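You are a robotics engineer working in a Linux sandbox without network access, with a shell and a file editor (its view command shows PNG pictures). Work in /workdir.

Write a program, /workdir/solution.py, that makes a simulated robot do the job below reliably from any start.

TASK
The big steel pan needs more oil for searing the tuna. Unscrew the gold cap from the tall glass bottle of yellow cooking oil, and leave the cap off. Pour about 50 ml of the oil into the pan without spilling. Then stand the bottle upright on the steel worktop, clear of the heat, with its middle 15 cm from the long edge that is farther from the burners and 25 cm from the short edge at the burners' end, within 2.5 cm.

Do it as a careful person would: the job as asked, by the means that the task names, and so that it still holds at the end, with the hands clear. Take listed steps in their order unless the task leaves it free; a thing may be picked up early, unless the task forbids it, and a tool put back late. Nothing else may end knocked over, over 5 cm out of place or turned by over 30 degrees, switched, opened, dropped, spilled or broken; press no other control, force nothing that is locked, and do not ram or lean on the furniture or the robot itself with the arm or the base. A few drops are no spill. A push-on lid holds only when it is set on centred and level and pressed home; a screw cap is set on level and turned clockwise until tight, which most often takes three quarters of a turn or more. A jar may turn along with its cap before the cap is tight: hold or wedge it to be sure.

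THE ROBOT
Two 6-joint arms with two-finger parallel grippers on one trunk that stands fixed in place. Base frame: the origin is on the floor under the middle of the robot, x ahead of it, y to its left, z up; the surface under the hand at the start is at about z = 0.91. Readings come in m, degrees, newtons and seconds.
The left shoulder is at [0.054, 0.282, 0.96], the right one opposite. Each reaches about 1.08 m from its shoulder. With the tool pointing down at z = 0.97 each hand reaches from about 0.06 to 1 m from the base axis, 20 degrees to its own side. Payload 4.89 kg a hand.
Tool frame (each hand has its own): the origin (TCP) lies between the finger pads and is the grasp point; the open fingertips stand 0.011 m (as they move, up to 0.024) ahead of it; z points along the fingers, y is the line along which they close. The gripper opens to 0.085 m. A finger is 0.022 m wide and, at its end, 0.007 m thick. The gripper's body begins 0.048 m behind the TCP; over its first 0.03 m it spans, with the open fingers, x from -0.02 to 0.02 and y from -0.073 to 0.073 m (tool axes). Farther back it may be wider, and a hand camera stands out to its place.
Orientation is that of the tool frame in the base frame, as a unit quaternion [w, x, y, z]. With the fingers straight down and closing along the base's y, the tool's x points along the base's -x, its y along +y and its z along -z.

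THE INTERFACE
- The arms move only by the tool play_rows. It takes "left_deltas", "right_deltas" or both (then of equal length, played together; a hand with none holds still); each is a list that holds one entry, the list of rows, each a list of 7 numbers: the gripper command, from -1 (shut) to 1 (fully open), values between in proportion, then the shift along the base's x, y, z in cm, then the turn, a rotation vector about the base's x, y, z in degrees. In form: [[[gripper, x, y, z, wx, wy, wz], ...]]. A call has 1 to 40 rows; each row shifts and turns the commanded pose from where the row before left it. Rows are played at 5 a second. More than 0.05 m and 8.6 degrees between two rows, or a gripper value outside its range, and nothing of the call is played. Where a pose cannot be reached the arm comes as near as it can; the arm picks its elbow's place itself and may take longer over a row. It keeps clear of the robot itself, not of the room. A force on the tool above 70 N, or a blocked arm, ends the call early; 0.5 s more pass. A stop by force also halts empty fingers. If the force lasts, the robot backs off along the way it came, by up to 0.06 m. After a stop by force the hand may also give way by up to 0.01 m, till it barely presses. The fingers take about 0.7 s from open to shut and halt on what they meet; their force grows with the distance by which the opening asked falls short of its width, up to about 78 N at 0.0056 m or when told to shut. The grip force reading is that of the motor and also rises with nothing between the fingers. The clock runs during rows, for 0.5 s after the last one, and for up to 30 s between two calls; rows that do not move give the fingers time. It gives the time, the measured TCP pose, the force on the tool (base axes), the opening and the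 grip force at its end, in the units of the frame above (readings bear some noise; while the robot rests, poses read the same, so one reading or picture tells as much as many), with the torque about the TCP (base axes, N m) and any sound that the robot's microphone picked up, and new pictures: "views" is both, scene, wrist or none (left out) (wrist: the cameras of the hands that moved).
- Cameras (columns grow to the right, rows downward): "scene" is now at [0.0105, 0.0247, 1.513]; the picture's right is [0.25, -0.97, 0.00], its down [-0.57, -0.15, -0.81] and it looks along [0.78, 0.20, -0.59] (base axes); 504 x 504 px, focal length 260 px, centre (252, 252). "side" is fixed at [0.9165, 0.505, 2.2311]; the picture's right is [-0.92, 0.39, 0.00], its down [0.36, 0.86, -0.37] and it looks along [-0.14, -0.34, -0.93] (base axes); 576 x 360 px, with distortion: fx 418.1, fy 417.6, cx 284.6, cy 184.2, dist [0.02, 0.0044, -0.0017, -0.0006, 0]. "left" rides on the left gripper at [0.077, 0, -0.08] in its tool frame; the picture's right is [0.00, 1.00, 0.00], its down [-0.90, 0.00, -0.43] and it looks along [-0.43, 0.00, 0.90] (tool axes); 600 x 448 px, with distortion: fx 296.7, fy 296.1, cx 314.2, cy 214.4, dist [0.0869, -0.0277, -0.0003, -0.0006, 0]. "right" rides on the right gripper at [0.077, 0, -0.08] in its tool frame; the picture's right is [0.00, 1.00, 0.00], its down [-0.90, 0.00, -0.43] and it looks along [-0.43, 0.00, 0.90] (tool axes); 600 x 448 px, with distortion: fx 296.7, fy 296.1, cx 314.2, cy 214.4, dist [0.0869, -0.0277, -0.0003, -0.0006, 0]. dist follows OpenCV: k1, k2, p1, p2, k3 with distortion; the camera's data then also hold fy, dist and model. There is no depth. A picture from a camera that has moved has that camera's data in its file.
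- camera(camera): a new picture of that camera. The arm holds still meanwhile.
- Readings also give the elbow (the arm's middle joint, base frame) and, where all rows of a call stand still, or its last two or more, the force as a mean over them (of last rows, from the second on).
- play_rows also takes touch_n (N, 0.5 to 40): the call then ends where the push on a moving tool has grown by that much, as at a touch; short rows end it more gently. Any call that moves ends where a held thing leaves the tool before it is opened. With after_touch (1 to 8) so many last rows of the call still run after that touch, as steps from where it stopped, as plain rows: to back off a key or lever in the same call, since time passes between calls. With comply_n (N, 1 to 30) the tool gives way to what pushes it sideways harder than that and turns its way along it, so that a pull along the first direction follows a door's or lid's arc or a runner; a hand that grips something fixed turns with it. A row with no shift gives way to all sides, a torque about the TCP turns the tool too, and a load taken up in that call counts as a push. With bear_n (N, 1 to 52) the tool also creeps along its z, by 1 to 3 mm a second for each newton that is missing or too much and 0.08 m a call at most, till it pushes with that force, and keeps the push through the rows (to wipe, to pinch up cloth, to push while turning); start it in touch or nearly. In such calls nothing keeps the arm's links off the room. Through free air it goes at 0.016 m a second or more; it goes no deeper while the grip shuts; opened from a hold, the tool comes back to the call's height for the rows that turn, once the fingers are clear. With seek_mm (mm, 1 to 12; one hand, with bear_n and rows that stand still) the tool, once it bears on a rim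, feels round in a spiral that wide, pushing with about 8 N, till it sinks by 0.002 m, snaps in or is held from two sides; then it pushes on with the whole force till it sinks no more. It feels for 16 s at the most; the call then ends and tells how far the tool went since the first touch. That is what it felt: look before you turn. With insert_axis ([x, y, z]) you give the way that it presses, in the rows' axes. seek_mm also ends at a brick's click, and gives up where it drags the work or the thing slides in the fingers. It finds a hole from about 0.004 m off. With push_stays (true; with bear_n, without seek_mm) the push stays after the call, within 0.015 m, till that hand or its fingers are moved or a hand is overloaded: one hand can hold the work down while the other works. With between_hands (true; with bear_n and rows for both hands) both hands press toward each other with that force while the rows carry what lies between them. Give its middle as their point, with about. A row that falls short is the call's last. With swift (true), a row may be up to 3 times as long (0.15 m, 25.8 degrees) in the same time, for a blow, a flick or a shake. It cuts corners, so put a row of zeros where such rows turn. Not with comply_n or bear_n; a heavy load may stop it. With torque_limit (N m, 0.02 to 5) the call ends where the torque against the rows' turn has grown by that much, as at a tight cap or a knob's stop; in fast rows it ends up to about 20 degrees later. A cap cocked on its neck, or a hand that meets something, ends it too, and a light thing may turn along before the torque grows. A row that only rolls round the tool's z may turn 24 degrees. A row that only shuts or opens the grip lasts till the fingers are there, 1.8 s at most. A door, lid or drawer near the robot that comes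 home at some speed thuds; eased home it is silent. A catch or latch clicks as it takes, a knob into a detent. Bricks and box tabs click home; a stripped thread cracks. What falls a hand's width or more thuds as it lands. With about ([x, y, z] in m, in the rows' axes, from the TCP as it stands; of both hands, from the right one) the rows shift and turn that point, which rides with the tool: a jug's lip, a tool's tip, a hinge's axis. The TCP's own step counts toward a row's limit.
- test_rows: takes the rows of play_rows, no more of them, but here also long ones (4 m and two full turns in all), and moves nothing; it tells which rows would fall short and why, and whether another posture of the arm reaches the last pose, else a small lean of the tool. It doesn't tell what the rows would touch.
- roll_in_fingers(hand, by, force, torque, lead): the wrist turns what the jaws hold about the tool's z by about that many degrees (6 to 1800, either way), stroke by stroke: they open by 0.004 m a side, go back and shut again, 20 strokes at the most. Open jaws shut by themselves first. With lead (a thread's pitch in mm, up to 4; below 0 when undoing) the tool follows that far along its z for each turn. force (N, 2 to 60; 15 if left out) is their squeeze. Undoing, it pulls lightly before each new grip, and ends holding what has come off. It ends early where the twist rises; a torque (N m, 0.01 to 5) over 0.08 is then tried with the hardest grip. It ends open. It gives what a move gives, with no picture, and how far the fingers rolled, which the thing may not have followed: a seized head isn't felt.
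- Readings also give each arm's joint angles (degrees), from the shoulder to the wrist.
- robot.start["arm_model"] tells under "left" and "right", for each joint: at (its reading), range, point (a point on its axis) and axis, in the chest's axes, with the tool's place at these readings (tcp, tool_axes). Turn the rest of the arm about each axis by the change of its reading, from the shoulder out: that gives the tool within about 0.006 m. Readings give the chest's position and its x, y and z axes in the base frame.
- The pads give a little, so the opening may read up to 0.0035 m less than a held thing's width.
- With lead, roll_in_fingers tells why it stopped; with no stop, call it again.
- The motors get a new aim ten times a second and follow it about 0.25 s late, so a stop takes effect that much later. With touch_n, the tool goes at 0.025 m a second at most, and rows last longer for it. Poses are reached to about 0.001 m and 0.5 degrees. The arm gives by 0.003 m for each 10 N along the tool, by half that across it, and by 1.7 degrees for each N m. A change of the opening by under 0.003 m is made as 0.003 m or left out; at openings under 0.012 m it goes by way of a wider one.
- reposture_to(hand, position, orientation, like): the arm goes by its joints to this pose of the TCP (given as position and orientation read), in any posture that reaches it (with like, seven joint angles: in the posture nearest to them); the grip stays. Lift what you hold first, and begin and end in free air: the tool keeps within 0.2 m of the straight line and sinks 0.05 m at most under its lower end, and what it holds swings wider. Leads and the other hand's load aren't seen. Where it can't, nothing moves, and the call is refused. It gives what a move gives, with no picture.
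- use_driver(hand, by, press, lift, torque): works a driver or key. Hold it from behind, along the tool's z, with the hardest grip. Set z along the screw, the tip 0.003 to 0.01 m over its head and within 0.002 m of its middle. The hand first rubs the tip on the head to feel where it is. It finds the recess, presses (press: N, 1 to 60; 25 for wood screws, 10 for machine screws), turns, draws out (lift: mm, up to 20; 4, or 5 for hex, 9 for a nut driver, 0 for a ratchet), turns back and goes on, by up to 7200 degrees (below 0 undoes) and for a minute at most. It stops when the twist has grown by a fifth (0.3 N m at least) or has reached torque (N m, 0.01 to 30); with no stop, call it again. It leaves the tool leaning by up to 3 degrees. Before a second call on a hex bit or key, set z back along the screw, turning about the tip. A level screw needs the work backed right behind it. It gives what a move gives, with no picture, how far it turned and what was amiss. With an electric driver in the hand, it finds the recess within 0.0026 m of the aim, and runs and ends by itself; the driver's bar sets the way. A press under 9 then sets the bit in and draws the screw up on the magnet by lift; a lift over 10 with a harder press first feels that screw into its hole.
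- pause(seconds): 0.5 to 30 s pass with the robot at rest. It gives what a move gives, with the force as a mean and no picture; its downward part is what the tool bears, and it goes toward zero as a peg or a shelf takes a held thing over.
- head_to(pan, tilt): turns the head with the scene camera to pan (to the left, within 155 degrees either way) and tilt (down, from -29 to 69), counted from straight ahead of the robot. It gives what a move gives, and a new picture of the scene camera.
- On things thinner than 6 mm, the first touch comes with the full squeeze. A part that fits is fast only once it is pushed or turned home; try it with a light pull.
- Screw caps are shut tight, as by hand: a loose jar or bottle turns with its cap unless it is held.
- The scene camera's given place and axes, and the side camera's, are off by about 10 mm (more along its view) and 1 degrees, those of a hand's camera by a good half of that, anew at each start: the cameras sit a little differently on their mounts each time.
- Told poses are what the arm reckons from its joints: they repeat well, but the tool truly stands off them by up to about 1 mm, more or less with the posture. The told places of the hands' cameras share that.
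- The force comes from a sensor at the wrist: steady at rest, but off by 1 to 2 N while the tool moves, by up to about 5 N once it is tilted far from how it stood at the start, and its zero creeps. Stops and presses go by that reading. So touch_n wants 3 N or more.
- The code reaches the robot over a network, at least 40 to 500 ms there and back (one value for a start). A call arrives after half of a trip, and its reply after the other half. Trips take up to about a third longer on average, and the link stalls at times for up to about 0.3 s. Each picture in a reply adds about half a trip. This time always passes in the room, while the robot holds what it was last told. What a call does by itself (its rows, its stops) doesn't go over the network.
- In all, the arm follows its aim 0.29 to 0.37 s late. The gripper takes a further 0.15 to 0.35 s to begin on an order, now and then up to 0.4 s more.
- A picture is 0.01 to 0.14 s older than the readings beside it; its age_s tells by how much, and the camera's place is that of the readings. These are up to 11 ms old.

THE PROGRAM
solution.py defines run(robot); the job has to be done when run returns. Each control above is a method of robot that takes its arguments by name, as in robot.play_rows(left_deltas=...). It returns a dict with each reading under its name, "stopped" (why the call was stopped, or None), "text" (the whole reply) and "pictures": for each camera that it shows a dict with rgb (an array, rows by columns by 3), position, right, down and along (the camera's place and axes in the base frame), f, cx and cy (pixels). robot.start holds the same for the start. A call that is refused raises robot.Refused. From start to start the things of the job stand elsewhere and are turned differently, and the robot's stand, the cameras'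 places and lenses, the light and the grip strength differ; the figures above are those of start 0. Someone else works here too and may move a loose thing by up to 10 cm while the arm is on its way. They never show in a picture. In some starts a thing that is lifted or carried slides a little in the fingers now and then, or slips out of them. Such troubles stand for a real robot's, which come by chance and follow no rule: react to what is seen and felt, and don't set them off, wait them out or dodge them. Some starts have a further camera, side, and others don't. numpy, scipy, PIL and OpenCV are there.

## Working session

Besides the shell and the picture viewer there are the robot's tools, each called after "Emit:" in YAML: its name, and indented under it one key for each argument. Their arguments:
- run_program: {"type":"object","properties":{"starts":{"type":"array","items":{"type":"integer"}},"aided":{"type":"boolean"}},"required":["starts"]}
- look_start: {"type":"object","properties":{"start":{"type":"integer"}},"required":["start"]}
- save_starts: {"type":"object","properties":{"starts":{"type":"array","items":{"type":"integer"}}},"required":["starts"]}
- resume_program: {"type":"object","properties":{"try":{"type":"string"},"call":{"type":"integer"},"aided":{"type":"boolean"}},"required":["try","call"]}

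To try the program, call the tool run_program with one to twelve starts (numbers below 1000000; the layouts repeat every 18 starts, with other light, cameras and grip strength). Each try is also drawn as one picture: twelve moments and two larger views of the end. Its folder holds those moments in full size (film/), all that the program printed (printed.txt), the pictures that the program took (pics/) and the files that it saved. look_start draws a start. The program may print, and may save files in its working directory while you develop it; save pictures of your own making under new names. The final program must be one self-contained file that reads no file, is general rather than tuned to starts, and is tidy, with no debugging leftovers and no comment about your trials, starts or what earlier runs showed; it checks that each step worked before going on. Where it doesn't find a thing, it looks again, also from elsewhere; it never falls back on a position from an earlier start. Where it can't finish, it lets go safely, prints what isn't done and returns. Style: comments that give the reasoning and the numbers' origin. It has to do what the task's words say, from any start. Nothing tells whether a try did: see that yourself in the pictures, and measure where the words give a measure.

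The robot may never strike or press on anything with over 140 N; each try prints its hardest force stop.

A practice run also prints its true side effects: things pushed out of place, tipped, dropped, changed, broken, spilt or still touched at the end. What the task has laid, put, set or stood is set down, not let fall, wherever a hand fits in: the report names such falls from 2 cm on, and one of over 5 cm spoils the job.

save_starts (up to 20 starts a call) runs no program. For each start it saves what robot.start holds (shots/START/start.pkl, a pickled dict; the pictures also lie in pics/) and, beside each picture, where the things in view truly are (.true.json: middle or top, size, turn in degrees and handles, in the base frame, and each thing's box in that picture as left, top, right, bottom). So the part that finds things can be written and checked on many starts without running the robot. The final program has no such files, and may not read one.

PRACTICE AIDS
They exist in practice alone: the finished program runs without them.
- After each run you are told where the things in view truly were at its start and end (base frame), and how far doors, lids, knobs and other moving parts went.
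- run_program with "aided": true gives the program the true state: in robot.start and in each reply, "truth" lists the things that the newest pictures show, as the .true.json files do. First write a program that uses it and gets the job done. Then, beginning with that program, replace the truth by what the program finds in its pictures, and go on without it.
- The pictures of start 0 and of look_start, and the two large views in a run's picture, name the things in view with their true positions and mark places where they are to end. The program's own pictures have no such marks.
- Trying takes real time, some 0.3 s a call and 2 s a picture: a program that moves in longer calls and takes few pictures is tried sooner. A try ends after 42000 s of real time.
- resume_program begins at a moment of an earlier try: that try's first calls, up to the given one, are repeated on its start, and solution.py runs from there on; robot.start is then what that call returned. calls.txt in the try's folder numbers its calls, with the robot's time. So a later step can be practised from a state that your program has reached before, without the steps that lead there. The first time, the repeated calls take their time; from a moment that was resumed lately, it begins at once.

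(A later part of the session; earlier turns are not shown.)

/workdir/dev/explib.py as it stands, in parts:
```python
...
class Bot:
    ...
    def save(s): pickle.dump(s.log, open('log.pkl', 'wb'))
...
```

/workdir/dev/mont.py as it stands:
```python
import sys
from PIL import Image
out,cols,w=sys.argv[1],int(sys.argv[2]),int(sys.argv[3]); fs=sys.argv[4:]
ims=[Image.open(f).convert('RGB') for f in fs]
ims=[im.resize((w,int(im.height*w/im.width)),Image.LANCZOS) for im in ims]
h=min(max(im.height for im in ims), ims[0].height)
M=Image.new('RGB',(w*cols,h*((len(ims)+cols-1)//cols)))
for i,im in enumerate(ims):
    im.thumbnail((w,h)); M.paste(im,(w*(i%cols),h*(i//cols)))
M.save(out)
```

Emit:
run_program:
  starts: [1,2,3,4]
  aided: true

```text
start 1: the program ran to its end; ended at 132 s after 62 calls; force stops 0; side effects: none; picture: runs/004_start1/film.png
truly, at the start (base frame, m): canola oil bottle middle [0.658, -0.24, 1.054], turned 0.0 degrees; saute pan middle [0.942, 0.206, 0.993], turned 38.0 degrees; island back strip top [0.37, -0.43, 0.91], turned 90.0 degrees; lid middle [0.658, -0.24, 1.191], turned 0.0 degrees; timer dial middle [0.58, -0.424, 0.941], turned to 0.0 degrees (shut 0.0, open 240.0)
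truly, at the end (base frame, m): canola oil bottle middle [0.39, 0.1, 1.054], turned 12.0 degrees; saute pan middle [0.942, 0.206, 0.993], turned 38.0 degrees; island back strip top [0.37, -0.43, 0.91], turned 90.0 degrees; lid middle [0.401, -0.28, 0.92], turned 129.0 degrees; timer dial middle [0.58, -0.424, 0.941], turned to 0.0 degrees (shut 0.0, open 240.0); pepper mill middle [0.56, -0.59, 1.0], turned 90.0 degrees; kitchen timer middle [0.58, -0.45, 0.921], turned 90.0 degrees; timer start button middle [0.596, -0.479, 0.934], slid to -0.0 (shut 0.0, open 0.002)
truly, parts that move: timer dial turns from 0 (shut) to 240 (open) degrees: 0 at the start, 0 to 0 on the way, 0 at the end; pilot igniter button slides from 0 (shut) to 5 (open) mm: -0 at the start, -0 to -0 on the way, -0 at the end; left burner knob turns from 0 (shut) to 180 (open) degrees: 0 at the start, 0 to 0 on the way, 0 at the end; timer start button slides from 0 (shut) to 2 (open) mm: -0 at the start, -0 to -0 on the way, -0 at the end; right burner knob turns from 0 (shut) to 180 (open) degrees: 0 at the start, 0 to 0 on the way, 0 at the end
8
jaws right 0.0852 0.0 [0.3, -0.7, 0.9] [0.09, 0.05, -0.01]
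go right [ 0.3995 -0.2803  1.1499] err [-0.0005 -0.0003 -0.0001] 0.26 [1.0, -20.6, 0.0, 105.6, 85.1, 90.0, -25.7] [-0.2, 0.7, 0.4] [-0.1, -0.02, -0.03] t 94.6
go right [ 0.5188 -0.1354  1.0303] err [-0.0001  0.0005  0.0003] 0.54 [-8.8, 1.0, 0.0, 133.3, 147.7, 26.2, -75.3] [-2.2, -0.4, 0.7] [-0.01, -0.11, -0.28] t 97.5
go right [ 0.4459 -0.0807  1.0304] err [-0.0002 -0.0007  0.0004] 0.32 [23.1, 5.0, 0.0, 145.9, 216.0, 83.8, -2.8] [-1.1, -1.4, -0.3] [0.16, -0.1, 0.08] t 99.5
go right [ 0.6207 -0.2004  1.2989] err [ 0.0007 -0.0004 -0.0011] 0.24 [3.6, 9.3, 0.0, 60.3, 79.0, 78.1, -50.5] [-1.5, -0.5, -0.1] [0.07, -0.18, -0.04] t 102.9
{'name': 'saute pan', 'centre': [0.942, 0.206, 0.993], 'size': [0.55, 0.28, 0.123], 'yaw': 38.0, 'tilt': 0, 'foot_top_z': [0.932, 1.055], 'handles': [[1.078, 0.311, 1.038]]}
go right [ 0.4193 -0.3497  1.3005] err [-0.0007  0.0003  0.0005] 0.32 [-10.3, -15.2, 0.0, 79.1, 64.0, 90.2, -10.1] [0.1, 1.0, 1.4] [-0.13, 0.04, -0.01] t 105.7
go left [0.6008 0.0801 1.11  ] err [ 0.0003 -0.0002  0.    ] 0.18 [5.3, 7.9, 0.0, 122.0, 186.4, 50.3, -22.8] [1.0, 0.3, -4.0] [0.12, 0.22, -0.09] t 108.9
bottle [0.604, 0.076, 1.129] -48.0 0
go left [0.6803 0.1007 1.0998] err [-0.0002  0.0004 -0.0002] 0.31 [-1.9, 19.9, 0.0, 89.0, 106.0, 31.8, -18.8] [0.3, 0.8, -5.5] [-0.08, -0.07, -0.03] t 113.3
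bottle [0.698, 0.101, 1.107] -63.0 65
go left [0.6001 0.0796 1.1105] err [-0.0004 -0.0007  0.0005] 0.36 [5.4, 7.9, 0.0, 122.0, 186.5, 50.3, -22.4] [0.5, 1.5, -3.8] [0.06, 0.21, -0.16] t 118.0
bottle [0.603, 0.076, 1.129] -48.0 1
go left [0.3853 0.0995 1.0738] err [-0.0008  0.0002 -0.0012] 0.25 [52.2, 0.8, 0.0, 134.9, 180.9, 143.4, 38.6] [1.1, 1.1, -3.0] [-0.04, 0.37, -0.11] t 123.7
STOPPED play_rows stopped in row 16 (left hand): the force on the tool changed by as much as was asked; the commanded pose now lies on the row's line, as far along as the tool got
go left [0.3851 0.0997 1.0352] err [-0.001   0.0004  0.0102] 0.1 [52.1, 6.4, 0.0, 137.3, 188.8, 143.3, 38.6] [1.4, 0.5, -2.8] [0.01, 0.3, -0.02] t 127.5
jaws left 0.0848 0.1 [1.5, 0.8, 2.1] [-0.01, 0.32, -0.06]
go left [0.3422 0.0928 1.0351] err [ 0.0359  0.0069 -0.0002] 0.36 [58.5, 3.1, 0.0, 138.4, 179.1, 147.3, 47.4] [0.4, 0.4, 1.8] [0.02, 0.23, -0.03] t 130.6
bottle [0.39, 0.1, 1.054] 12.0 0
go left [0.3422 0.0928 1.0351] err [ 0.0359  0.0069 -0.2502] 0.45 [58.5, 3.1, 0.0, 138.3, 179.1, 147.3, 47.4] [0.5, 0.4, 1.5] [0.04, 0.19, -0.02] t 131.7
[]

start 2: the program ran to its end; ended at 136 s after 62 calls; force stops 0; side effects: none; picture: runs/004_start2/film.png
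truly, at the start (base frame, m): canola oil bottle middle [0.623, -0.28, 1.054], turned 176.0 degrees; saute pan middle [0.942, 0.206, 0.993], turned 38.0 degrees; island back strip top [0.37, -0.43, 0.91], turned 90.0 degrees; lid middle [0.623, -0.28, 1.191], turned 176.0 degrees
truly, at the end (base frame, m): canola oil bottle middle [0.389, 0.1, 1.054], turned -170.0 degrees; saute pan middle [0.942, 0.206, 0.993], turned 38.0 degrees; island back strip top [0.37, -0.43, 0.91], turned 90.0 degrees; lid middle [0.4, -0.28, 0.92], turned -52.0 degrees; timer dial middle [0.58, -0.424, 0.941], turned to 0.0 degrees (shut 0.0, open 240.0); pepper mill middle [0.56, -0.59, 1.0], turned 90.0 degrees; kitchen timer middle [0.58, -0.45, 0.921], turned 90.0 degrees; timer start button middle [0.596, -0.479, 0.934], slid to -0.0 (shut 0.0, open 0.002)
truly, parts that move: pilot igniter button slides from 0 (shut) to 5 (open) mm: -0 at the start, -0 to -0 on the way, -0 at the end; timer dial turns from 0 (shut) to 240 (open) degrees: 0 at the start, 0 to 0 on the way, 0 at the end; left burner knob turns from 0 (shut) to 180 (open) degrees: 0 at the start, 0 to 0 on the way, 0 at the end; timer start button slides from 0 (shut) to 2 (open) mm: -0 at the start, -0 to -0 on the way, -0 at the end; right burner knob turns from 0 (shut) to 180 (open) degrees: 0 at the start, 0 to 0 on the way, 0 at the end
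2.1
jaws right 0.085 0.1 [0.1, 0.2, 0.0] [-0.02, 0.0, 0.0]
go right [ 0.3998 -0.2798  1.1495] err [-0.0002  0.0002 -0.0005] 0.17 [1.2, -20.6, 0.0, 105.7, 85.5, 90.3, -25.5] [-0.2, 0.4, 0.1] [-0.05, -0.02, -0.01] t 96.2
go right [ 0.519  -0.1358  1.0311] err [0.0001 0.0001 0.0011] 0.62 [-8.9, 1.0, 0.0, 133.4, 147.7, 26.0, -74.8] [-2.1, 1.2, 4.4] [-0.57, 0.01, -0.32] t 99.2
go right [ 0.4457 -0.0802  1.0297] err [-0.0004 -0.0002 -0.0003] 0.42 [23.0, 5.3, 0.0, 145.9, 216.4, 83.4, -3.0] [0.2, 2.8, 2.7] [-0.33, 0.27, -0.34] t 101.4
go right [ 0.6198 -0.2009  1.3006] err [-0.0002 -0.0009  0.0006] 0.3 [3.8, 9.1, 0.0, 60.3, 79.2, 78.6, -50.2] [-0.1, -0.1, 0.1] [0.02, 0.0, -0.01] t 105.8
{'name': 'saute pan', 'centre': [0.942, 0.206, 0.993], 'size': [0.55, 0.28, 0.123], 'yaw': 38.0, 'tilt': 0, 'foot_top_z': [0.932, 1.055], 'handles': [[1.077, 0.312, 1.038]]}
go right [ 0.4199 -0.3489  1.2995] err [-0.0001  0.0011 -0.0005] 0.49 [-10.6, -15.2, 0.0, 79.3, 64.0, 89.5, -10.5] [-0.6, 0.4, -0.6] [-0.04, -0.07, 0.0] t 108.7
go left [0.6059 0.0813 1.11  ] err [-0.0001 -0.0002  0.    ] 0.3 [5.1, 8.4, 0.0, 121.4, 186.2, 50.3, -22.9] [0.0, 0.6, -5.7] [-0.1, 0.01, 0.07] t 112.1
bottle [0.608, 0.08, 1.124] 130.0 1
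go left [0.6854 0.1015 1.1005] err [-0.0006  0.      0.0005] 0.31 [-2.0, 20.5, 0.0, 88.1, 105.6, 31.7, -19.0] [-0.7, 0.5, -4.0] [0.16, -0.24, 0.16] t 116.8
bottle [0.699, 0.104, 1.105] 116.0 65
go left [0.6056 0.0817 1.1106] err [-0.0004  0.0002  0.0006] 0.53 [4.9, 8.5, 0.0, 121.5, 186.7, 49.8, -22.4] [0.3, 0.8, -5.6] [-0.1, 0.04, -0.02] t 121.6
bottle [0.608, 0.081, 1.124] 130.0 1
go left [0.3852 0.0991 1.0739] err [-0.0009 -0.0002 -0.0011] 0.17 [52.1, 0.6, 0.0, 134.8, 180.6, 143.2, 38.4] [-0.2, 1.1, -6.2] [-0.13, 0.0, -0.07] t 127.5
STOPPED play_rows stopped in row 15 (left hand): the force on the tool changed by as much as was asked; the commanded pose now lies on the row's line, as far along as the tool got
go left [0.3866 0.0991 1.04  ] err [ 0.0005 -0.0002  0.015 ] 0.17 [52.0, 5.8, 0.0, 136.9, 188.1, 143.2, 38.3] [-0.1, 0.8, -4.4] [-0.16, -0.03, -0.08] t 131.1
jaws left 0.085 0.1 [-0.5, 0.8, -0.9] [-0.1, -0.01, -0.06]
go left [0.3468 0.092  1.0396] err [ 0.0391  0.0068 -0.0004] 0.19 [58.0, 3.3, 0.0, 137.9, 180.0, 147.2, 46.0] [-0.2, 0.6, -1.2] [-0.11, 0.01, 0.0] t 134.5
bottle [0.389, 0.1, 1.054] -170.0 0
go left [0.3463 0.0918 1.0421] err [ 0.0386  0.0066 -0.2479] 0.15 [58.1, 2.8, 0.0, 137.7, 179.3, 147.2, 46.2] [-0.1, 1.1, -1.1] [-0.13, 0.03, -0.07] t 135.8
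[]

start 3: the program ran to its end; ended at 125 s after 62 calls; force stops 0; side effects: none; picture: runs/004_start3/film.png
truly, at the start (base frame, m): canola oil bottle middle [0.561, -0.105, 1.054], turned 101.0 degrees; saute pan middle [0.942, 0.206, 0.993], turned 38.0 degrees; island back strip top [0.37, -0.43, 0.91], turned 90.0 degrees; lid middle [0.561, -0.105, 1.191], turned 101.0 degrees
truly, at the end (base frame, m): canola oil bottle middle [0.392, 0.101, 1.054], turned -170.0 degrees; saute pan middle [0.942, 0.206, 0.993], turned 38.0 degrees; island back strip top [0.37, -0.43, 0.91], turned 90.0 degrees; lid middle [0.393, -0.286, 0.92], turned -51.0 degrees; timer dial middle [0.58, -0.424, 0.941], turned to 0.0 degrees (shut 0.0, open 240.0); pepper mill middle [0.56, -0.59, 1.0], turned 90.0 degrees; kitchen timer middle [0.58, -0.45, 0.921], turned 90.0 degrees; timer start button middle [0.596, -0.479, 0.934], slid to -0.0 (shut 0.0, open 0.002)
truly, parts that move: pilot igniter button slides from 0 (shut) to 5 (open) mm: -0 at the start, -0 to -0 on the way, -0 at the end; left burner knob turns from 0 (shut) to 180 (open) degrees: 0 at the start, 0 to 0 on the way, 0 at the end; timer dial turns from 0 (shut) to 240 (open) degrees: 0 at the start, 0 to 0 on the way, 0 at the end; timer start button slides from 0 (shut) to 2 (open) mm: -0 at the start, -0 to -0 on the way, -0 at the end; right burner knob turns from 0 (shut) to 180 (open) degrees: 0 at the start, 0 to 0 on the way, 0 at the end
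ws right 0.0851 0.0 [0.1, 0.2, -0.2] [-0.04, 0.01, 0.0]
go right [ 0.3997 -0.2798  1.1499] err [-0.0003  0.0002 -0.0001] 0.43 [0.7, -20.7, 0.0, 105.8, 85.4, 89.5, -25.8] [-0.1, 0.3, -0.7] [-0.06, -0.02, -0.01] t 89.6
go right [ 0.5194 -0.1361  1.0295] err [ 0.0005 -0.0002 -0.0005] 0.27 [-8.9, 1.2, 0.0, 133.3, 147.4, 25.9, -75.9] [1.2, 1.9, -1.9] [0.1, -0.06, 0.23] t 92.5
go right [ 0.4457 -0.0788  1.0308] err [-0.0004  0.0012  0.0008] 0.37 [23.6, 5.2, 0.0, 145.6, 215.9, 84.3, -2.5] [0.6, 0.6, -2.6] [0.13, -0.33, 0.06] t 94.7
go right [ 0.6197 -0.2002  1.2993] err [-0.0003 -0.0002 -0.0007] 0.34 [3.8, 9.4, 0.0, 60.0, 78.6, 78.6, -50.1] [-0.2, 0.4, -1.2] [-0.03, -0.06, 0.01] t 98.0
{'name': 'saute pan', 'centre': [0.942, 0.206, 0.993], 'size': [0.55, 0.28, 0.123], 'yaw': 38.0, 'tilt': 0, 'foot_top_z': [0.932, 1.055], 'handles': [[1.078, 0.311, 1.038]]}
go right [ 0.4201 -0.3501  1.3003] err [ 0.0001 -0.0001  0.0003] 0.28 [-10.5, -15.2, 0.0, 79.1, 64.1, 89.9, -10.7] [0.2, 0.2, -0.5] [-0.03, 0.05, -0.01] t 100.7
go left [0.6166 0.0844 1.1097] err [-0.0002  0.0001 -0.0003] 0.48 [4.5, 9.3, 0.0, 120.0, 185.1, 49.7, -23.7] [3.3, -4.5, -6.7] [0.04, 0.04, -0.07] t 104.3
bottle [0.619, 0.081, 1.09] 130.0 0
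go left [0.6961 0.1049 1.0996] err [-0.0007  0.0006 -0.0004] 0.57 [-2.2, 21.7, 0.0, 86.7, 105.8, 31.8, -18.6] [0.8, -4.5, -4.3] [0.49, -0.25, -0.14] t 108.8
bottle [0.681, 0.096, 1.089] 117.0 65
go left [0.6162 0.0845 1.1096] err [-0.0006  0.0002 -0.0004] 0.68 [4.6, 9.3, 0.0, 120.1, 185.3, 49.9, -23.0] [3.9, -3.5, -6.3] [0.06, 0.14, -0.21] t 113.5
bottle [0.619, 0.081, 1.09] 130.0 1
go left [0.3857 0.0992 1.0748] err [-0.0004 -0.0001 -0.0002] 0.45 [52.1, 0.8, 0.0, 134.9, 181.3, 143.2, 37.9] [4.0, 1.2, -7.4] [-0.1, -0.04, -0.2] t 118.9
STOPPED play_rows stopped in row 3 (left hand): the force on the tool changed by as much as was asked; the commanded pose now lies on the row's line, as far along as the tool got
go left [0.3866 0.0994 1.0735] err [0.0005 0.0001 0.0485] 0.37 [51.9, 0.9, 0.0, 135.0, 181.6, 143.0, 37.8] [4.0, 0.1, -6.3] [-0.1, -0.03, -0.06] t 120.2
jaws left 0.0848 0.0 [4.2, 0.7, -2.5] [-0.06, -0.09, -0.12]
go left [0.3501 0.0933 1.0736] err [0.0423 0.0077 0.    ] 0.35 [57.6, -1.3, 0.0, 135.6, 173.7, 147.2, 45.5] [5.1, 2.0, -2.1] [-0.15, 0.01, -0.27] t 123.5
bottle [0.392, 0.101, 1.054] -170.0 0
go left [0.3502 0.093  1.0746] err [ 0.0424  0.0074 -0.249 ] 0.35 [57.5, -1.5, 0.0, 135.5, 173.4, 147.2, 45.5] [4.6, 1.8, -2.4] [-0.13, -0.05, -0.25] t 124.6
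[]

start 4: the program ran to its end; ended at 137 s after 62 calls; force stops 0; side effects: none; picture: runs/004_start4/film.png
truly, at the start (base frame, m): canola oil bottle middle [0.674, -0.212, 1.054], turned 15.0 degrees; saute pan middle [0.942, 0.206, 0.993], turned 38.0 degrees; island back strip top [0.37, -0.43, 0.91], turned 90.0 degrees; lid middle [0.674, -0.212, 1.191], turned 15.0 degrees
truly, at the end (base frame, m): canola oil bottle middle [0.391, 0.101, 1.054], turned 101.0 degrees; saute pan middle [0.942, 0.206, 0.993], turned 38.0 degrees; island back strip top [0.37, -0.43, 0.91], turned 90.0 degrees; lid middle [0.401, -0.28, 0.92], turned -151.0 degrees; timer dial middle [0.58, -0.424, 0.941], turned to 0.0 degrees (shut 0.0, open 240.0); pepper mill middle [0.56, -0.59, 1.0], turned 90.0 degrees; kitchen timer middle [0.58, -0.45, 0.921], turned 90.0 degrees; timer start button middle [0.596, -0.479, 0.934], slid to -0.0 (shut 0.0, open 0.002)
truly, parts that move: pilot igniter button slides from 0 (shut) to 5 (open) mm: -0 at the start, -0 to -0 on the way, -0 at the end; left burner knob turns from 0 (shut) to 180 (open) degrees: 0 at the start, 0 to 0 on the way, 0 at the end; timer dial turns from 0 (shut) to 240 (open) degrees: 0 at the start, 0 to 0 on the way, 0 at the end; right burner knob turns from 0 (shut) to 180 (open) degrees: 0 at the start, 0 to 0 on the way, 0 at the end; timer start button slides from 0 (shut) to 2 (open) mm: -0 at the start, -0 to -0 on the way, -0 at the end
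ight 0.0851 0.0 [0.0, 0.0, -0.1] [0.0, -0.01, 0.01]
go right [ 0.399  -0.2798  1.1506] err [-0.001   0.0002  0.0006] 0.3 [1.4, -20.7, 0.0, 105.7, 85.4, 90.5, -25.3] [0.1, 0.2, -0.8] [-0.05, 0.01, 0.01] t 96.4
go right [ 0.5192 -0.1354  1.0293] err [ 0.0003  0.0005 -0.0007] 0.36 [-8.8, 1.2, 0.0, 133.3, 147.5, 26.0, -75.5] [-2.1, -0.5, 1.5] [-0.15, -0.12, -0.31] t 99.6
go right [ 0.4464 -0.0809  1.0296] err [ 0.0003 -0.0009 -0.0004] 0.45 [22.9, 5.3, 0.0, 146.0, 216.5, 83.4, -2.8] [0.0, -0.7, 0.7] [0.03, 0.03, 0.06] t 101.9
go right [ 0.6195 -0.1995  1.3002] err [-0.0005  0.0005  0.0002] 0.25 [3.8, 9.3, 0.0, 59.9, 78.6, 78.5, -50.3] [0.0, -0.4, -0.6] [0.08, -0.04, 0.01] t 105.6
{'name': 'saute pan', 'centre': [0.942, 0.206, 0.993], 'size': [0.55, 0.28, 0.123], 'yaw': 38.0, 'tilt': 0, 'foot_top_z': [0.932, 1.055], 'handles': [[1.077, 0.312, 1.038]]}
go right [ 0.4207 -0.351   1.3004] err [ 0.0007 -0.001   0.0004] 0.26 [-10.7, -15.2, 0.0, 79.1, 64.1, 89.8, -10.7] [0.2, -0.3, -0.4] [0.04, 0.02, 0.0] t 108.6
go left [0.5998 0.08   1.1098] err [-0.0005  0.0001 -0.0002] 0.44 [5.4, 7.7, 0.0, 122.0, 185.8, 50.5, -23.1] [0.0, -0.3, -7.0] [-0.24, -0.2, 0.02] t 112.1
bottle [0.603, 0.077, 1.129] 40.0 1
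go left [0.68   0.1007 1.1003] err [-0.0003  0.0008  0.0003] 0.34 [-1.9, 19.8, 0.0, 89.1, 106.2, 31.9, -18.5] [0.4, -0.7, -6.0] [-0.11, -0.11, -0.06] t 116.9
bottle [0.699, 0.102, 1.107] 63.0 65
go left [0.5997 0.0799 1.1099] err [-0.0006  0.     -0.0001] 0.23 [5.3, 7.8, 0.0, 122.2, 186.7, 50.4, -22.4] [0.2, 0.6, -6.8] [-0.24, -0.15, -0.07] t 122.0
bottle [0.603, 0.077, 1.129] 41.0 0
go left [0.385  0.0984 1.0752] err [-0.0011 -0.0009  0.0002] 0.1 [52.3, 0.6, 0.0, 134.7, 180.3, 143.4, 38.8] [-0.7, 2.2, -7.0] [-0.08, -0.39, -0.22] t 127.8
STOPPED play_rows stopped in row 16 (left hand): the force on the tool changed by as much as was asked; the commanded pose now lies on the row's line, as far along as the tool got
go left [0.3864 0.0999 1.0348] err [0.0003 0.0006 0.0098] 0.1 [51.9, 6.6, 0.0, 137.3, 189.2, 143.2, 38.4] [-0.6, 2.5, -6.4] [-0.1, -0.32, -0.26] t 131.7
jaws left 0.0851 0.2 [-0.8, 2.2, -1.7] [-0.08, -0.38, -0.22]
go left [0.3438 0.093  1.0345] err [ 0.0362  0.007  -0.0003] 0.1 [58.4, 3.7, 0.0, 138.5, 180.6, 147.5, 46.8] [-0.5, 2.1, -2.3] [-0.06, -0.46, -0.22] t 135.2
bottle [0.391, 0.101, 1.054] 101.0 0
go left [0.3438 0.093  1.0346] err [ 0.0362  0.007  -0.2502] 0.1 [58.4, 3.7, 0.0, 138.5, 180.6, 147.5, 46.8] [-0.5, 2.3, -2.2] [-0.08, -0.46, -0.25] t 136.5
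[]
```

```bash
cd /workdir && for s in 2 3; do echo == $s; grep -v "^{" runs/004_start$s/printed.txt | sed -e 's/err \[[^]]*\] [0-9.]* \[[^]]*\]//' -e 's/: the force on the tool changed.*//' | head -32 | tail -26| cut -c1-110; done; python3 -c "
import pickle
L=pickle.load(open('runs/004_start3/log.pkl','rb'))
print({k:v for k,v in L[-4][2].items() if k not in('text','truth') and 'left' not in k and 'chest' not in k})
"; grep -h "MOVED\|^-[0-9]" runs/004*/printed.txt
```

```text
== 2
go left [ 0.5196 -0.2733  1.0348]  [-0.5, 0.6, -1.4] [-0.12, -0.05, -0.01] t 21.5
bottle [0.623, -0.28, 1.054] 176.0 0
go left [ 0.6193 -0.2802  1.0344]  [-0.5, 1.2, -1.5] [-0.17, -0.06, -0.09] t 26.8
bottle [0.623, -0.28, 1.054] 176.0 0
jaws left 0.0616 94.0 [0.4, 1.0, -1.4] [-0.13, -0.08, -0.1]
bottle [0.623, -0.279, 1.054] 176.0 0
go left [ 0.619  -0.2795  1.0498]  [-0.4, 1.0, -6.5] [-0.17, -0.07, -0.07] t 31.2
go left [ 0.5488 -0.0171  1.0505]  [-0.1, 0.3, -5.6] [-0.05, -0.01, 0.08] t 35.8
STOPPED play_rows stopped in row 6 (left hand)
go left [ 0.5482 -0.0168  1.0402]  [0.2, 0.9, -4.0] [-0.05, 0.04, 0.04] t 37.7
go right [ 0.5501 -0.0202  1.2699]  [-0.2, 1.0, 0.3] [-0.13, 0.0, 0.0] t 43.9
go right [ 0.5502 -0.02    1.2701]  [-0.3, 0.2, -0.4] [-0.04, -0.03, -0.01] t 49.8
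bottle [0.551, -0.018, 1.054] 120.0 0
go right [ 0.5511 -0.0189  1.2407]  [-0.6, 0.1, 0.2] [-0.01, -0.07, 0.01] t 52.8
go right [ 0.5513 -0.0195  1.2035]  [-0.4, 0.9, 0.4] [-0.12, -0.06, 0.0] t 55.1
STOPPED roll_in_fingers it has come off its thread and is still held
-340.0 3 0.032 [26.7, 19.0, 0.0, 57.3, 76.4, 89.5, -153.3]
go right [ 0.5517 -0.0197  1.2615]  [0.1, 0.1, -0.9] [-0.01, 0.02, -0.01] t 82.5
go right [ 0.4002 -0.2797  0.9599]  [0.0, 0.5, 0.2] [-0.07, 0.0, 0.01] t 89.1
STOPPED play_rows stopped in row 12 (right hand)
go right [ 0.4003 -0.2798  0.934 ]  [0.0, 0.6, 0.3] [-0.07, 0.0, 0.01] t 92.1
jaws right 0.085 0.1 [0.1, 0.2, 0.0] [-0.02, 0.0, 0.0]
go right [ 0.3998 -0.2798  1.1495]  [-0.2, 0.4, 0.1] [-0.05, -0.02, -0.01] t 96.2
go right [ 0.519  -0.1358  1.0311]  [-2.1, 1.2, 4.4] [-0.57, 0.01, -0.32] t 99.2
go right [ 0.4457 -0.0802  1.0297]  [0.2, 2.8, 2.7] [-0.33, 0.27, -0.34] t 101.4
go right [ 0.6198 -0.2009  1.3006]  [-0.1, -0.1, 0.1] [0.02, 0.0, -0.01] t 105.8
== 3
go left [ 0.5409 -0.003   1.0349]  [3.0, -4.8, 0.5] [0.29, 0.15, -0.31] t 20.5
bottle [0.561, -0.105, 1.054] 101.0 0
go left [ 0.5607 -0.1008  1.0348]  [1.9, -4.7, -0.5] [0.15, 0.08, -0.18] t 25.6
bottle [0.561, -0.105, 1.054] 101.0 0
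jaws left 0.0616 73.3 [2.1, -4.3, 1.7] [0.3, 0.29, -0.24]
bottle [0.561, -0.105, 1.054] 101.0 0
go left [ 0.5606 -0.1007  1.0514]  [4.0, -5.8, 3.0] [0.21, 0.12, -0.28] t 29.6
go left [ 0.5474 -0.0169  1.0515]  [3.9, -6.9, 3.8] [0.05, -0.04, -0.2] t 31.6
STOPPED play_rows stopped in row 3 (left hand)
go left [ 0.5471 -0.0169  1.0514]  [3.2, -5.4, -3.0] [0.12, 0.06, -0.15] t 32.8
go right [ 0.5509 -0.0194  1.2694]  [-0.1, 0.0, -0.3] [-0.03, -0.02, -0.01] t 38.5
go right [ 0.5494 -0.0207  1.2703]  [-0.3, 0.2, -0.7] [-0.05, -0.04, -0.02] t 44.3
bottle [0.55, -0.021, 1.054] 120.0 1
go right [ 0.551  -0.0209  1.2394]  [0.1, 0.1, 0.0] [-0.04, 0.02, 0.0] t 47.2
go right [ 0.551  -0.0206  1.2041]  [0.2, 0.4, 0.2] [-0.06, 0.04, 0.0] t 49.4
STOPPED roll_in_fingers it has come off its thread and is still held
-340.0 3 0.032 [26.8, 19.2, 0.0, 56.9, 75.9, 89.9, -152.9]
go right [ 0.5521 -0.0206  1.2621]  [0.1, 0.0, -0.8] [-0.01, 0.02, -0.01] t 76.4
go right [ 0.3997 -0.2798  0.9602]  [0.0, 0.5, 0.1] [-0.1, 0.0, 0.01] t 82.9
STOPPED play_rows stopped in row 11 (right hand)
go right [ 0.4007 -0.2798  0.9334]  [0.3, -0.1, 0.6] [0.02, 0.04, 0.0] t 85.9
jaws right 0.0851 0.0 [0.1, 0.2, -0.2] [-0.04, 0.01, 0.0]
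go right [ 0.3997 -0.2798  1.1499]  [-0.1, 0.3, -0.7] [-0.06, -0.02, -0.01] t 89.6
go right [ 0.5194 -0.1361  1.0295]  [1.2, 1.9, -1.9] [0.1, -0.06, 0.23] t 92.5
go right [ 0.4457 -0.0788  1.0308]  [0.6, 0.6, -2.6] [0.13, -0.33, 0.06] t 94.7
go right [ 0.6197 -0.2002  1.2993]  [-0.2, 0.4, -1.2] [-0.03, -0.06, 0.01] t 98.0
{'stopped': None, 'time': 123.5, 'right_position': [0.4202, -0.3499, 1.3005], 'right_orientation': [0.0, -0.003, 1.0, 0.0], 'right_ft_force': [0.3, 0.1, -0.3], 'right_ft_torque': [-0.03, 0.04, 0.0], 'right_finger_gap': 0.0851, 'right_grip_force': 0.0, 'right_joint angles': [-10.4, -15.1, 0.0, 79.0, 63.9, 90.0, -10.6], 'right_elbow': [-0.047, -0.393, 1.3701], 'head pan, tilt': [-4.9, 35.0]}
-340.0 3 0.0319 [26.9, 18.8, 0.0, 57.4, 76.3, 90.1, -152.6]
-340.0 3 0.032 [26.7, 19.0, 0.0, 57.3, 76.4, 89.5, -153.3]
-340.0 3 0.032 [26.8, 19.2, 0.0, 56.9, 75.9, 89.9, -152.9]
-340.0 3 0.0326 [26.7, 18.8, 0.0, 57.6, 76.4, 89.6, -152.9]
```

```bash
cd /workdir && cat > dev/views.py <<'EOF'
import sys,pickle,glob,numpy as np
from PIL import Image
def load(run): return pickle.load(open(run+'/views.pkl','rb'))
def grid(ims,cols,out):
    h=max(i.shape[0] for i in ims); w=max(i.shape[1] for i in ims)
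    M=np.zeros((h*((len(ims)+cols-1)//cols),w*cols,3),np.uint8)
    for i,im in enumerate(ims):
        if im.ndim==2: im=np.dstack([im]*3)
        M[h*(i//cols):h*(i//cols)+im.shape[0],w*(i%cols):w*(i%cols)+im.shape[1]]=im
    Image.fromarray(M).save(out)
EOF
python3 -c "
import sys; sys.path.insert(0,'dev')
from views import *
ims=[]
for r in sorted(glob.glob('runs/004*'))[:4]:
    V={(t,c):p for t,c,p,_,_ in load(r)}
    for k in [('pre','left'),('gauge','left'),('gauge75','right'),('gauge30','right')]:
        ims.append(V[k]['rgb'][::-1,::-1][:,175:415])
grid(ims,8,'tmp/a.png')
"
```

```text
(no output)
```

View /workdir/tmp/a.png

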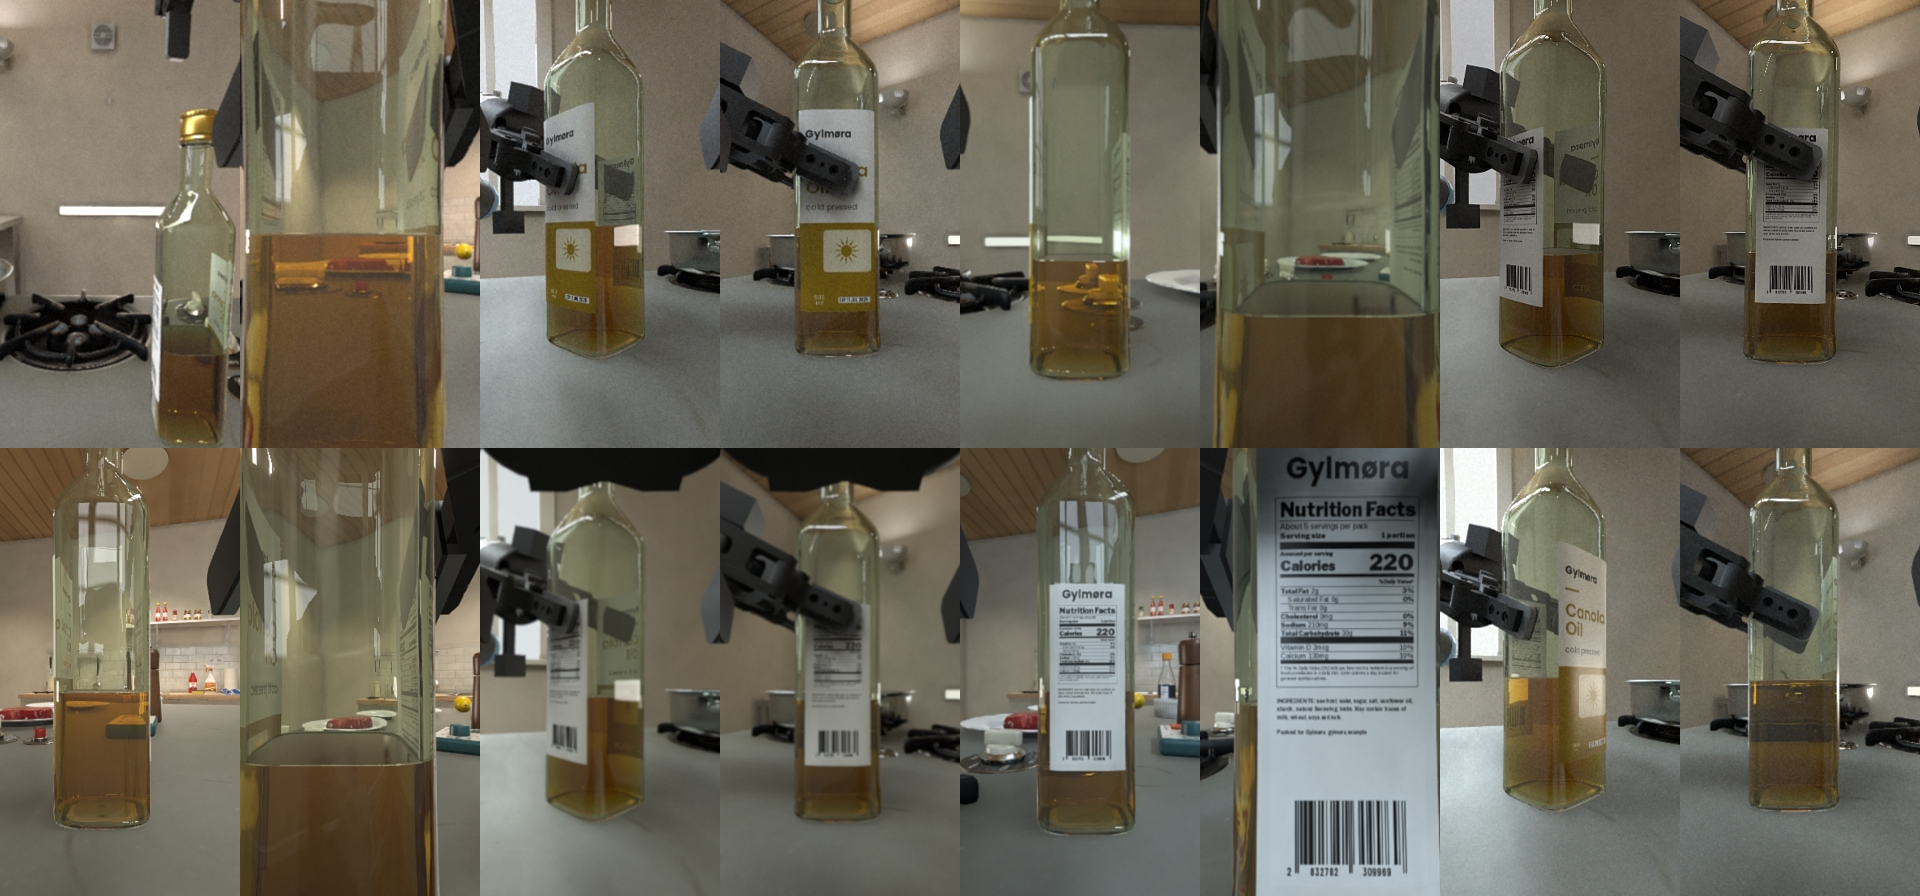

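```bash
cd /workdir && head -12 runs/004_start1/printed.txt | cut -c1-130; python3 -c "
import pickle
L=pickle.load(open('runs/004_start3/log.pkl','rb'))
for n,k,o in L[13:]:
    if 'left_deltas' in k: print(o['time'],o['left_position'],o['left_finger_gap'],o['left_grip_force'],o['left_ft_force'])
print(L[-4][2]['text'][-200:], [k for k in L[-4][2] if 'left' in k])
"; python3 dev/mont.py tmp/a.png 4 420 runs/004_start1/film/{02*,11*} runs/004_start1/pics/*side.png; grep -h -A1 "STOPPED.*right hand" runs/004*/printed.txt | grep go | cut -c1-40
```

```text
go right [ 0.3297 -0.4199  1.3299] err [-0.0003  0.0001 -0.0001] 0.11 [-29.8, -25.7, 0.0, 79.9, 54.2, 89.9, -29.8] [-0.6, 0.2, 0.1
go left [0.3796 0.2703 1.3305] err [-0.0004  0.0003  0.0005] 0.26 [2.6, -15.0, 0.0, 73.9, 58.9, 89.7, 2.6] [-0.4, -0.2, 0.1] [0.04
bottle [0.658, -0.24, 1.054] 0.0 0
go right [ 0.658  -0.2398  1.2701] err [-0.      0.0002  0.0001] 0.24 [4.4, 20.8, 0.0, 46.0, 66.6, 90.1, -102.4] [-0.9, 0.4, 0.8] 
go right [ 0.658  -0.2401  1.2702] err [-0.     -0.0001  0.0002] 0.53 [4.5, 20.9, 0.0, 45.6, 66.2, 90.3, 77.9] [-0.3, 0.4, 0.1] [-
bottle [0.658, -0.24, 1.054] 0.0 0
go left [ 0.5019 -0.1634  1.1609] err [-0.0521  0.0766  0.1259] 9.72 [55.2, 23.0, 0.0, 84.1, 146.5, 132.6, 39.6] [1.1, 1.0, 1.4] [
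bottle [0.658, -0.24, 1.054] 0.0 0
go left [ 0.6544 -0.2402  1.0347] err [ 0.0004 -0.0002 -0.0003] 0.32 [50.2, 51.8, 0.0, 63.4, 169.0, 134.2, 26.6] [0.1, 0.6, 2.3] [
bottle [0.659, -0.24, 1.054] 2.0 0
jaws left 0.0616 80.2 [0.9, 0.6, 3.2] [0.13, 0.43, -0.06]
bottle [0.659, -0.24, 1.054] 2.0 0
25.6 [0.5607, -0.1008, 1.0348] 0.0851 0.0 [1.9, -4.7, -0.5]
28.1 [0.5606, -0.1008, 1.0349] 0.0616 73.3 [2.1, -4.3, 1.7]
29.6 [0.5606, -0.1007, 1.0514] 0.0616 14.1 [4.0, -5.8, 3.0]
31.6 [0.5474, -0.0169, 1.0515] 0.0616 73.2 [3.9, -6.9, 3.8]
32.8 [0.5471, -0.0169, 1.0514] 0.0616 73.3 [3.2, -5.4, -3.0]
104.3 [0.6166, 0.0844, 1.1097] 0.0616 72.9 [3.3, -4.5, -6.7]
108.8 [0.6961, 0.1049, 1.0996] 0.0616 73.3 [0.8, -4.5, -4.3]
113.5 [0.6162, 0.0845, 1.1096] 0.0616 73.2 [3.9, -3.5, -6.3]
118.9 [0.3857, 0.0992, 1.0748] 0.0616 73.5 [4.0, 1.2, -7.4]
120.2 [0.3866, 0.0994, 1.0735] 0.0616 73.1 [4.0, 0.1, -6.3]
121.7 [0.3866, 0.0995, 1.0736] 0.0848 0.0 [4.2, 0.7, -2.5]
123.5 [0.3501, 0.0933, 1.0736] 0.0848 0.2 [5.1, 2.0, -2.1]
124.6 [0.3502, 0.093, 1.0746] 0.0848 0.1 [4.6, 1.8, -2.4]
701]
left joints allow a turn about the tool's z of: [220.0, -130.0]
chest position: [0.0, -0.0001, 0.9599]
chest axes: [[1.0, 0.0, 0.0], [0.0, 1.0, 0.0], [0.0, 0.0, 1.0]]
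head pan, tilt: [-4.9, 35.0] ['left_position', 'left_orientation', 'left_ft_force', 'left_ft_torque', 'left_finger_gap', 'left_grip_force', 'left_joint angles', 'left_elbow', 'left hand out of reach, approached as far as the arm can', "left joints allow a turn about the tool's z of"]
STOPPED play_rows stopped in row 12 (rig
go right [ 0.4006 -0.2802  0.9335] err [
STOPPED play_rows stopped in row 12 (rig
go right [ 0.4003 -0.2798  0.934 ] err [
STOPPED play_rows stopped in row 11 (rig
go right [ 0.4007 -0.2798  0.9334] err [
STOPPED play_rows stopped in row 12 (rig
go right [ 0.4011 -0.2799  0.9331] err [
```

View /workdir/tmp/a.png

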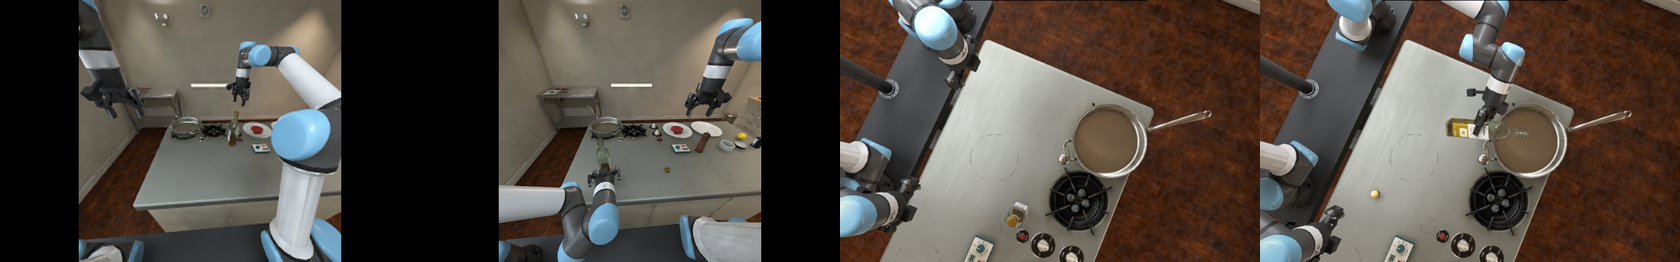

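```bash
cd /workdir
python3 -c "
import sys; sys.path.insert(0,'dev')
from views import *
import cv2
ims=[];ims2=[]
for r in sorted(glob.glob('runs/004*'))[:4]:
    V={(t,c):p for t,c,p,_,_ in load(r)}
    for k in [('top90','right'),('top-90','right')]:
        ims.append(cv2.resize(V[k]['rgb'][70:270,200:400],None,fx=2,fy=2,interpolation=cv2.INTER_CUBIC))
for k in [('survey','scene'),('survey','left'),('pan','right'),('capoff','right')]:
    im=V[k]['rgb']; ims.append(cv2.resize(im,None,fx=400/im.shape[1],fy=400/im.shape[1],interpolation=cv2.INTER_AREA))
grid(ims,4,'tmp/a.png')
"
```

```text
(no output)
```

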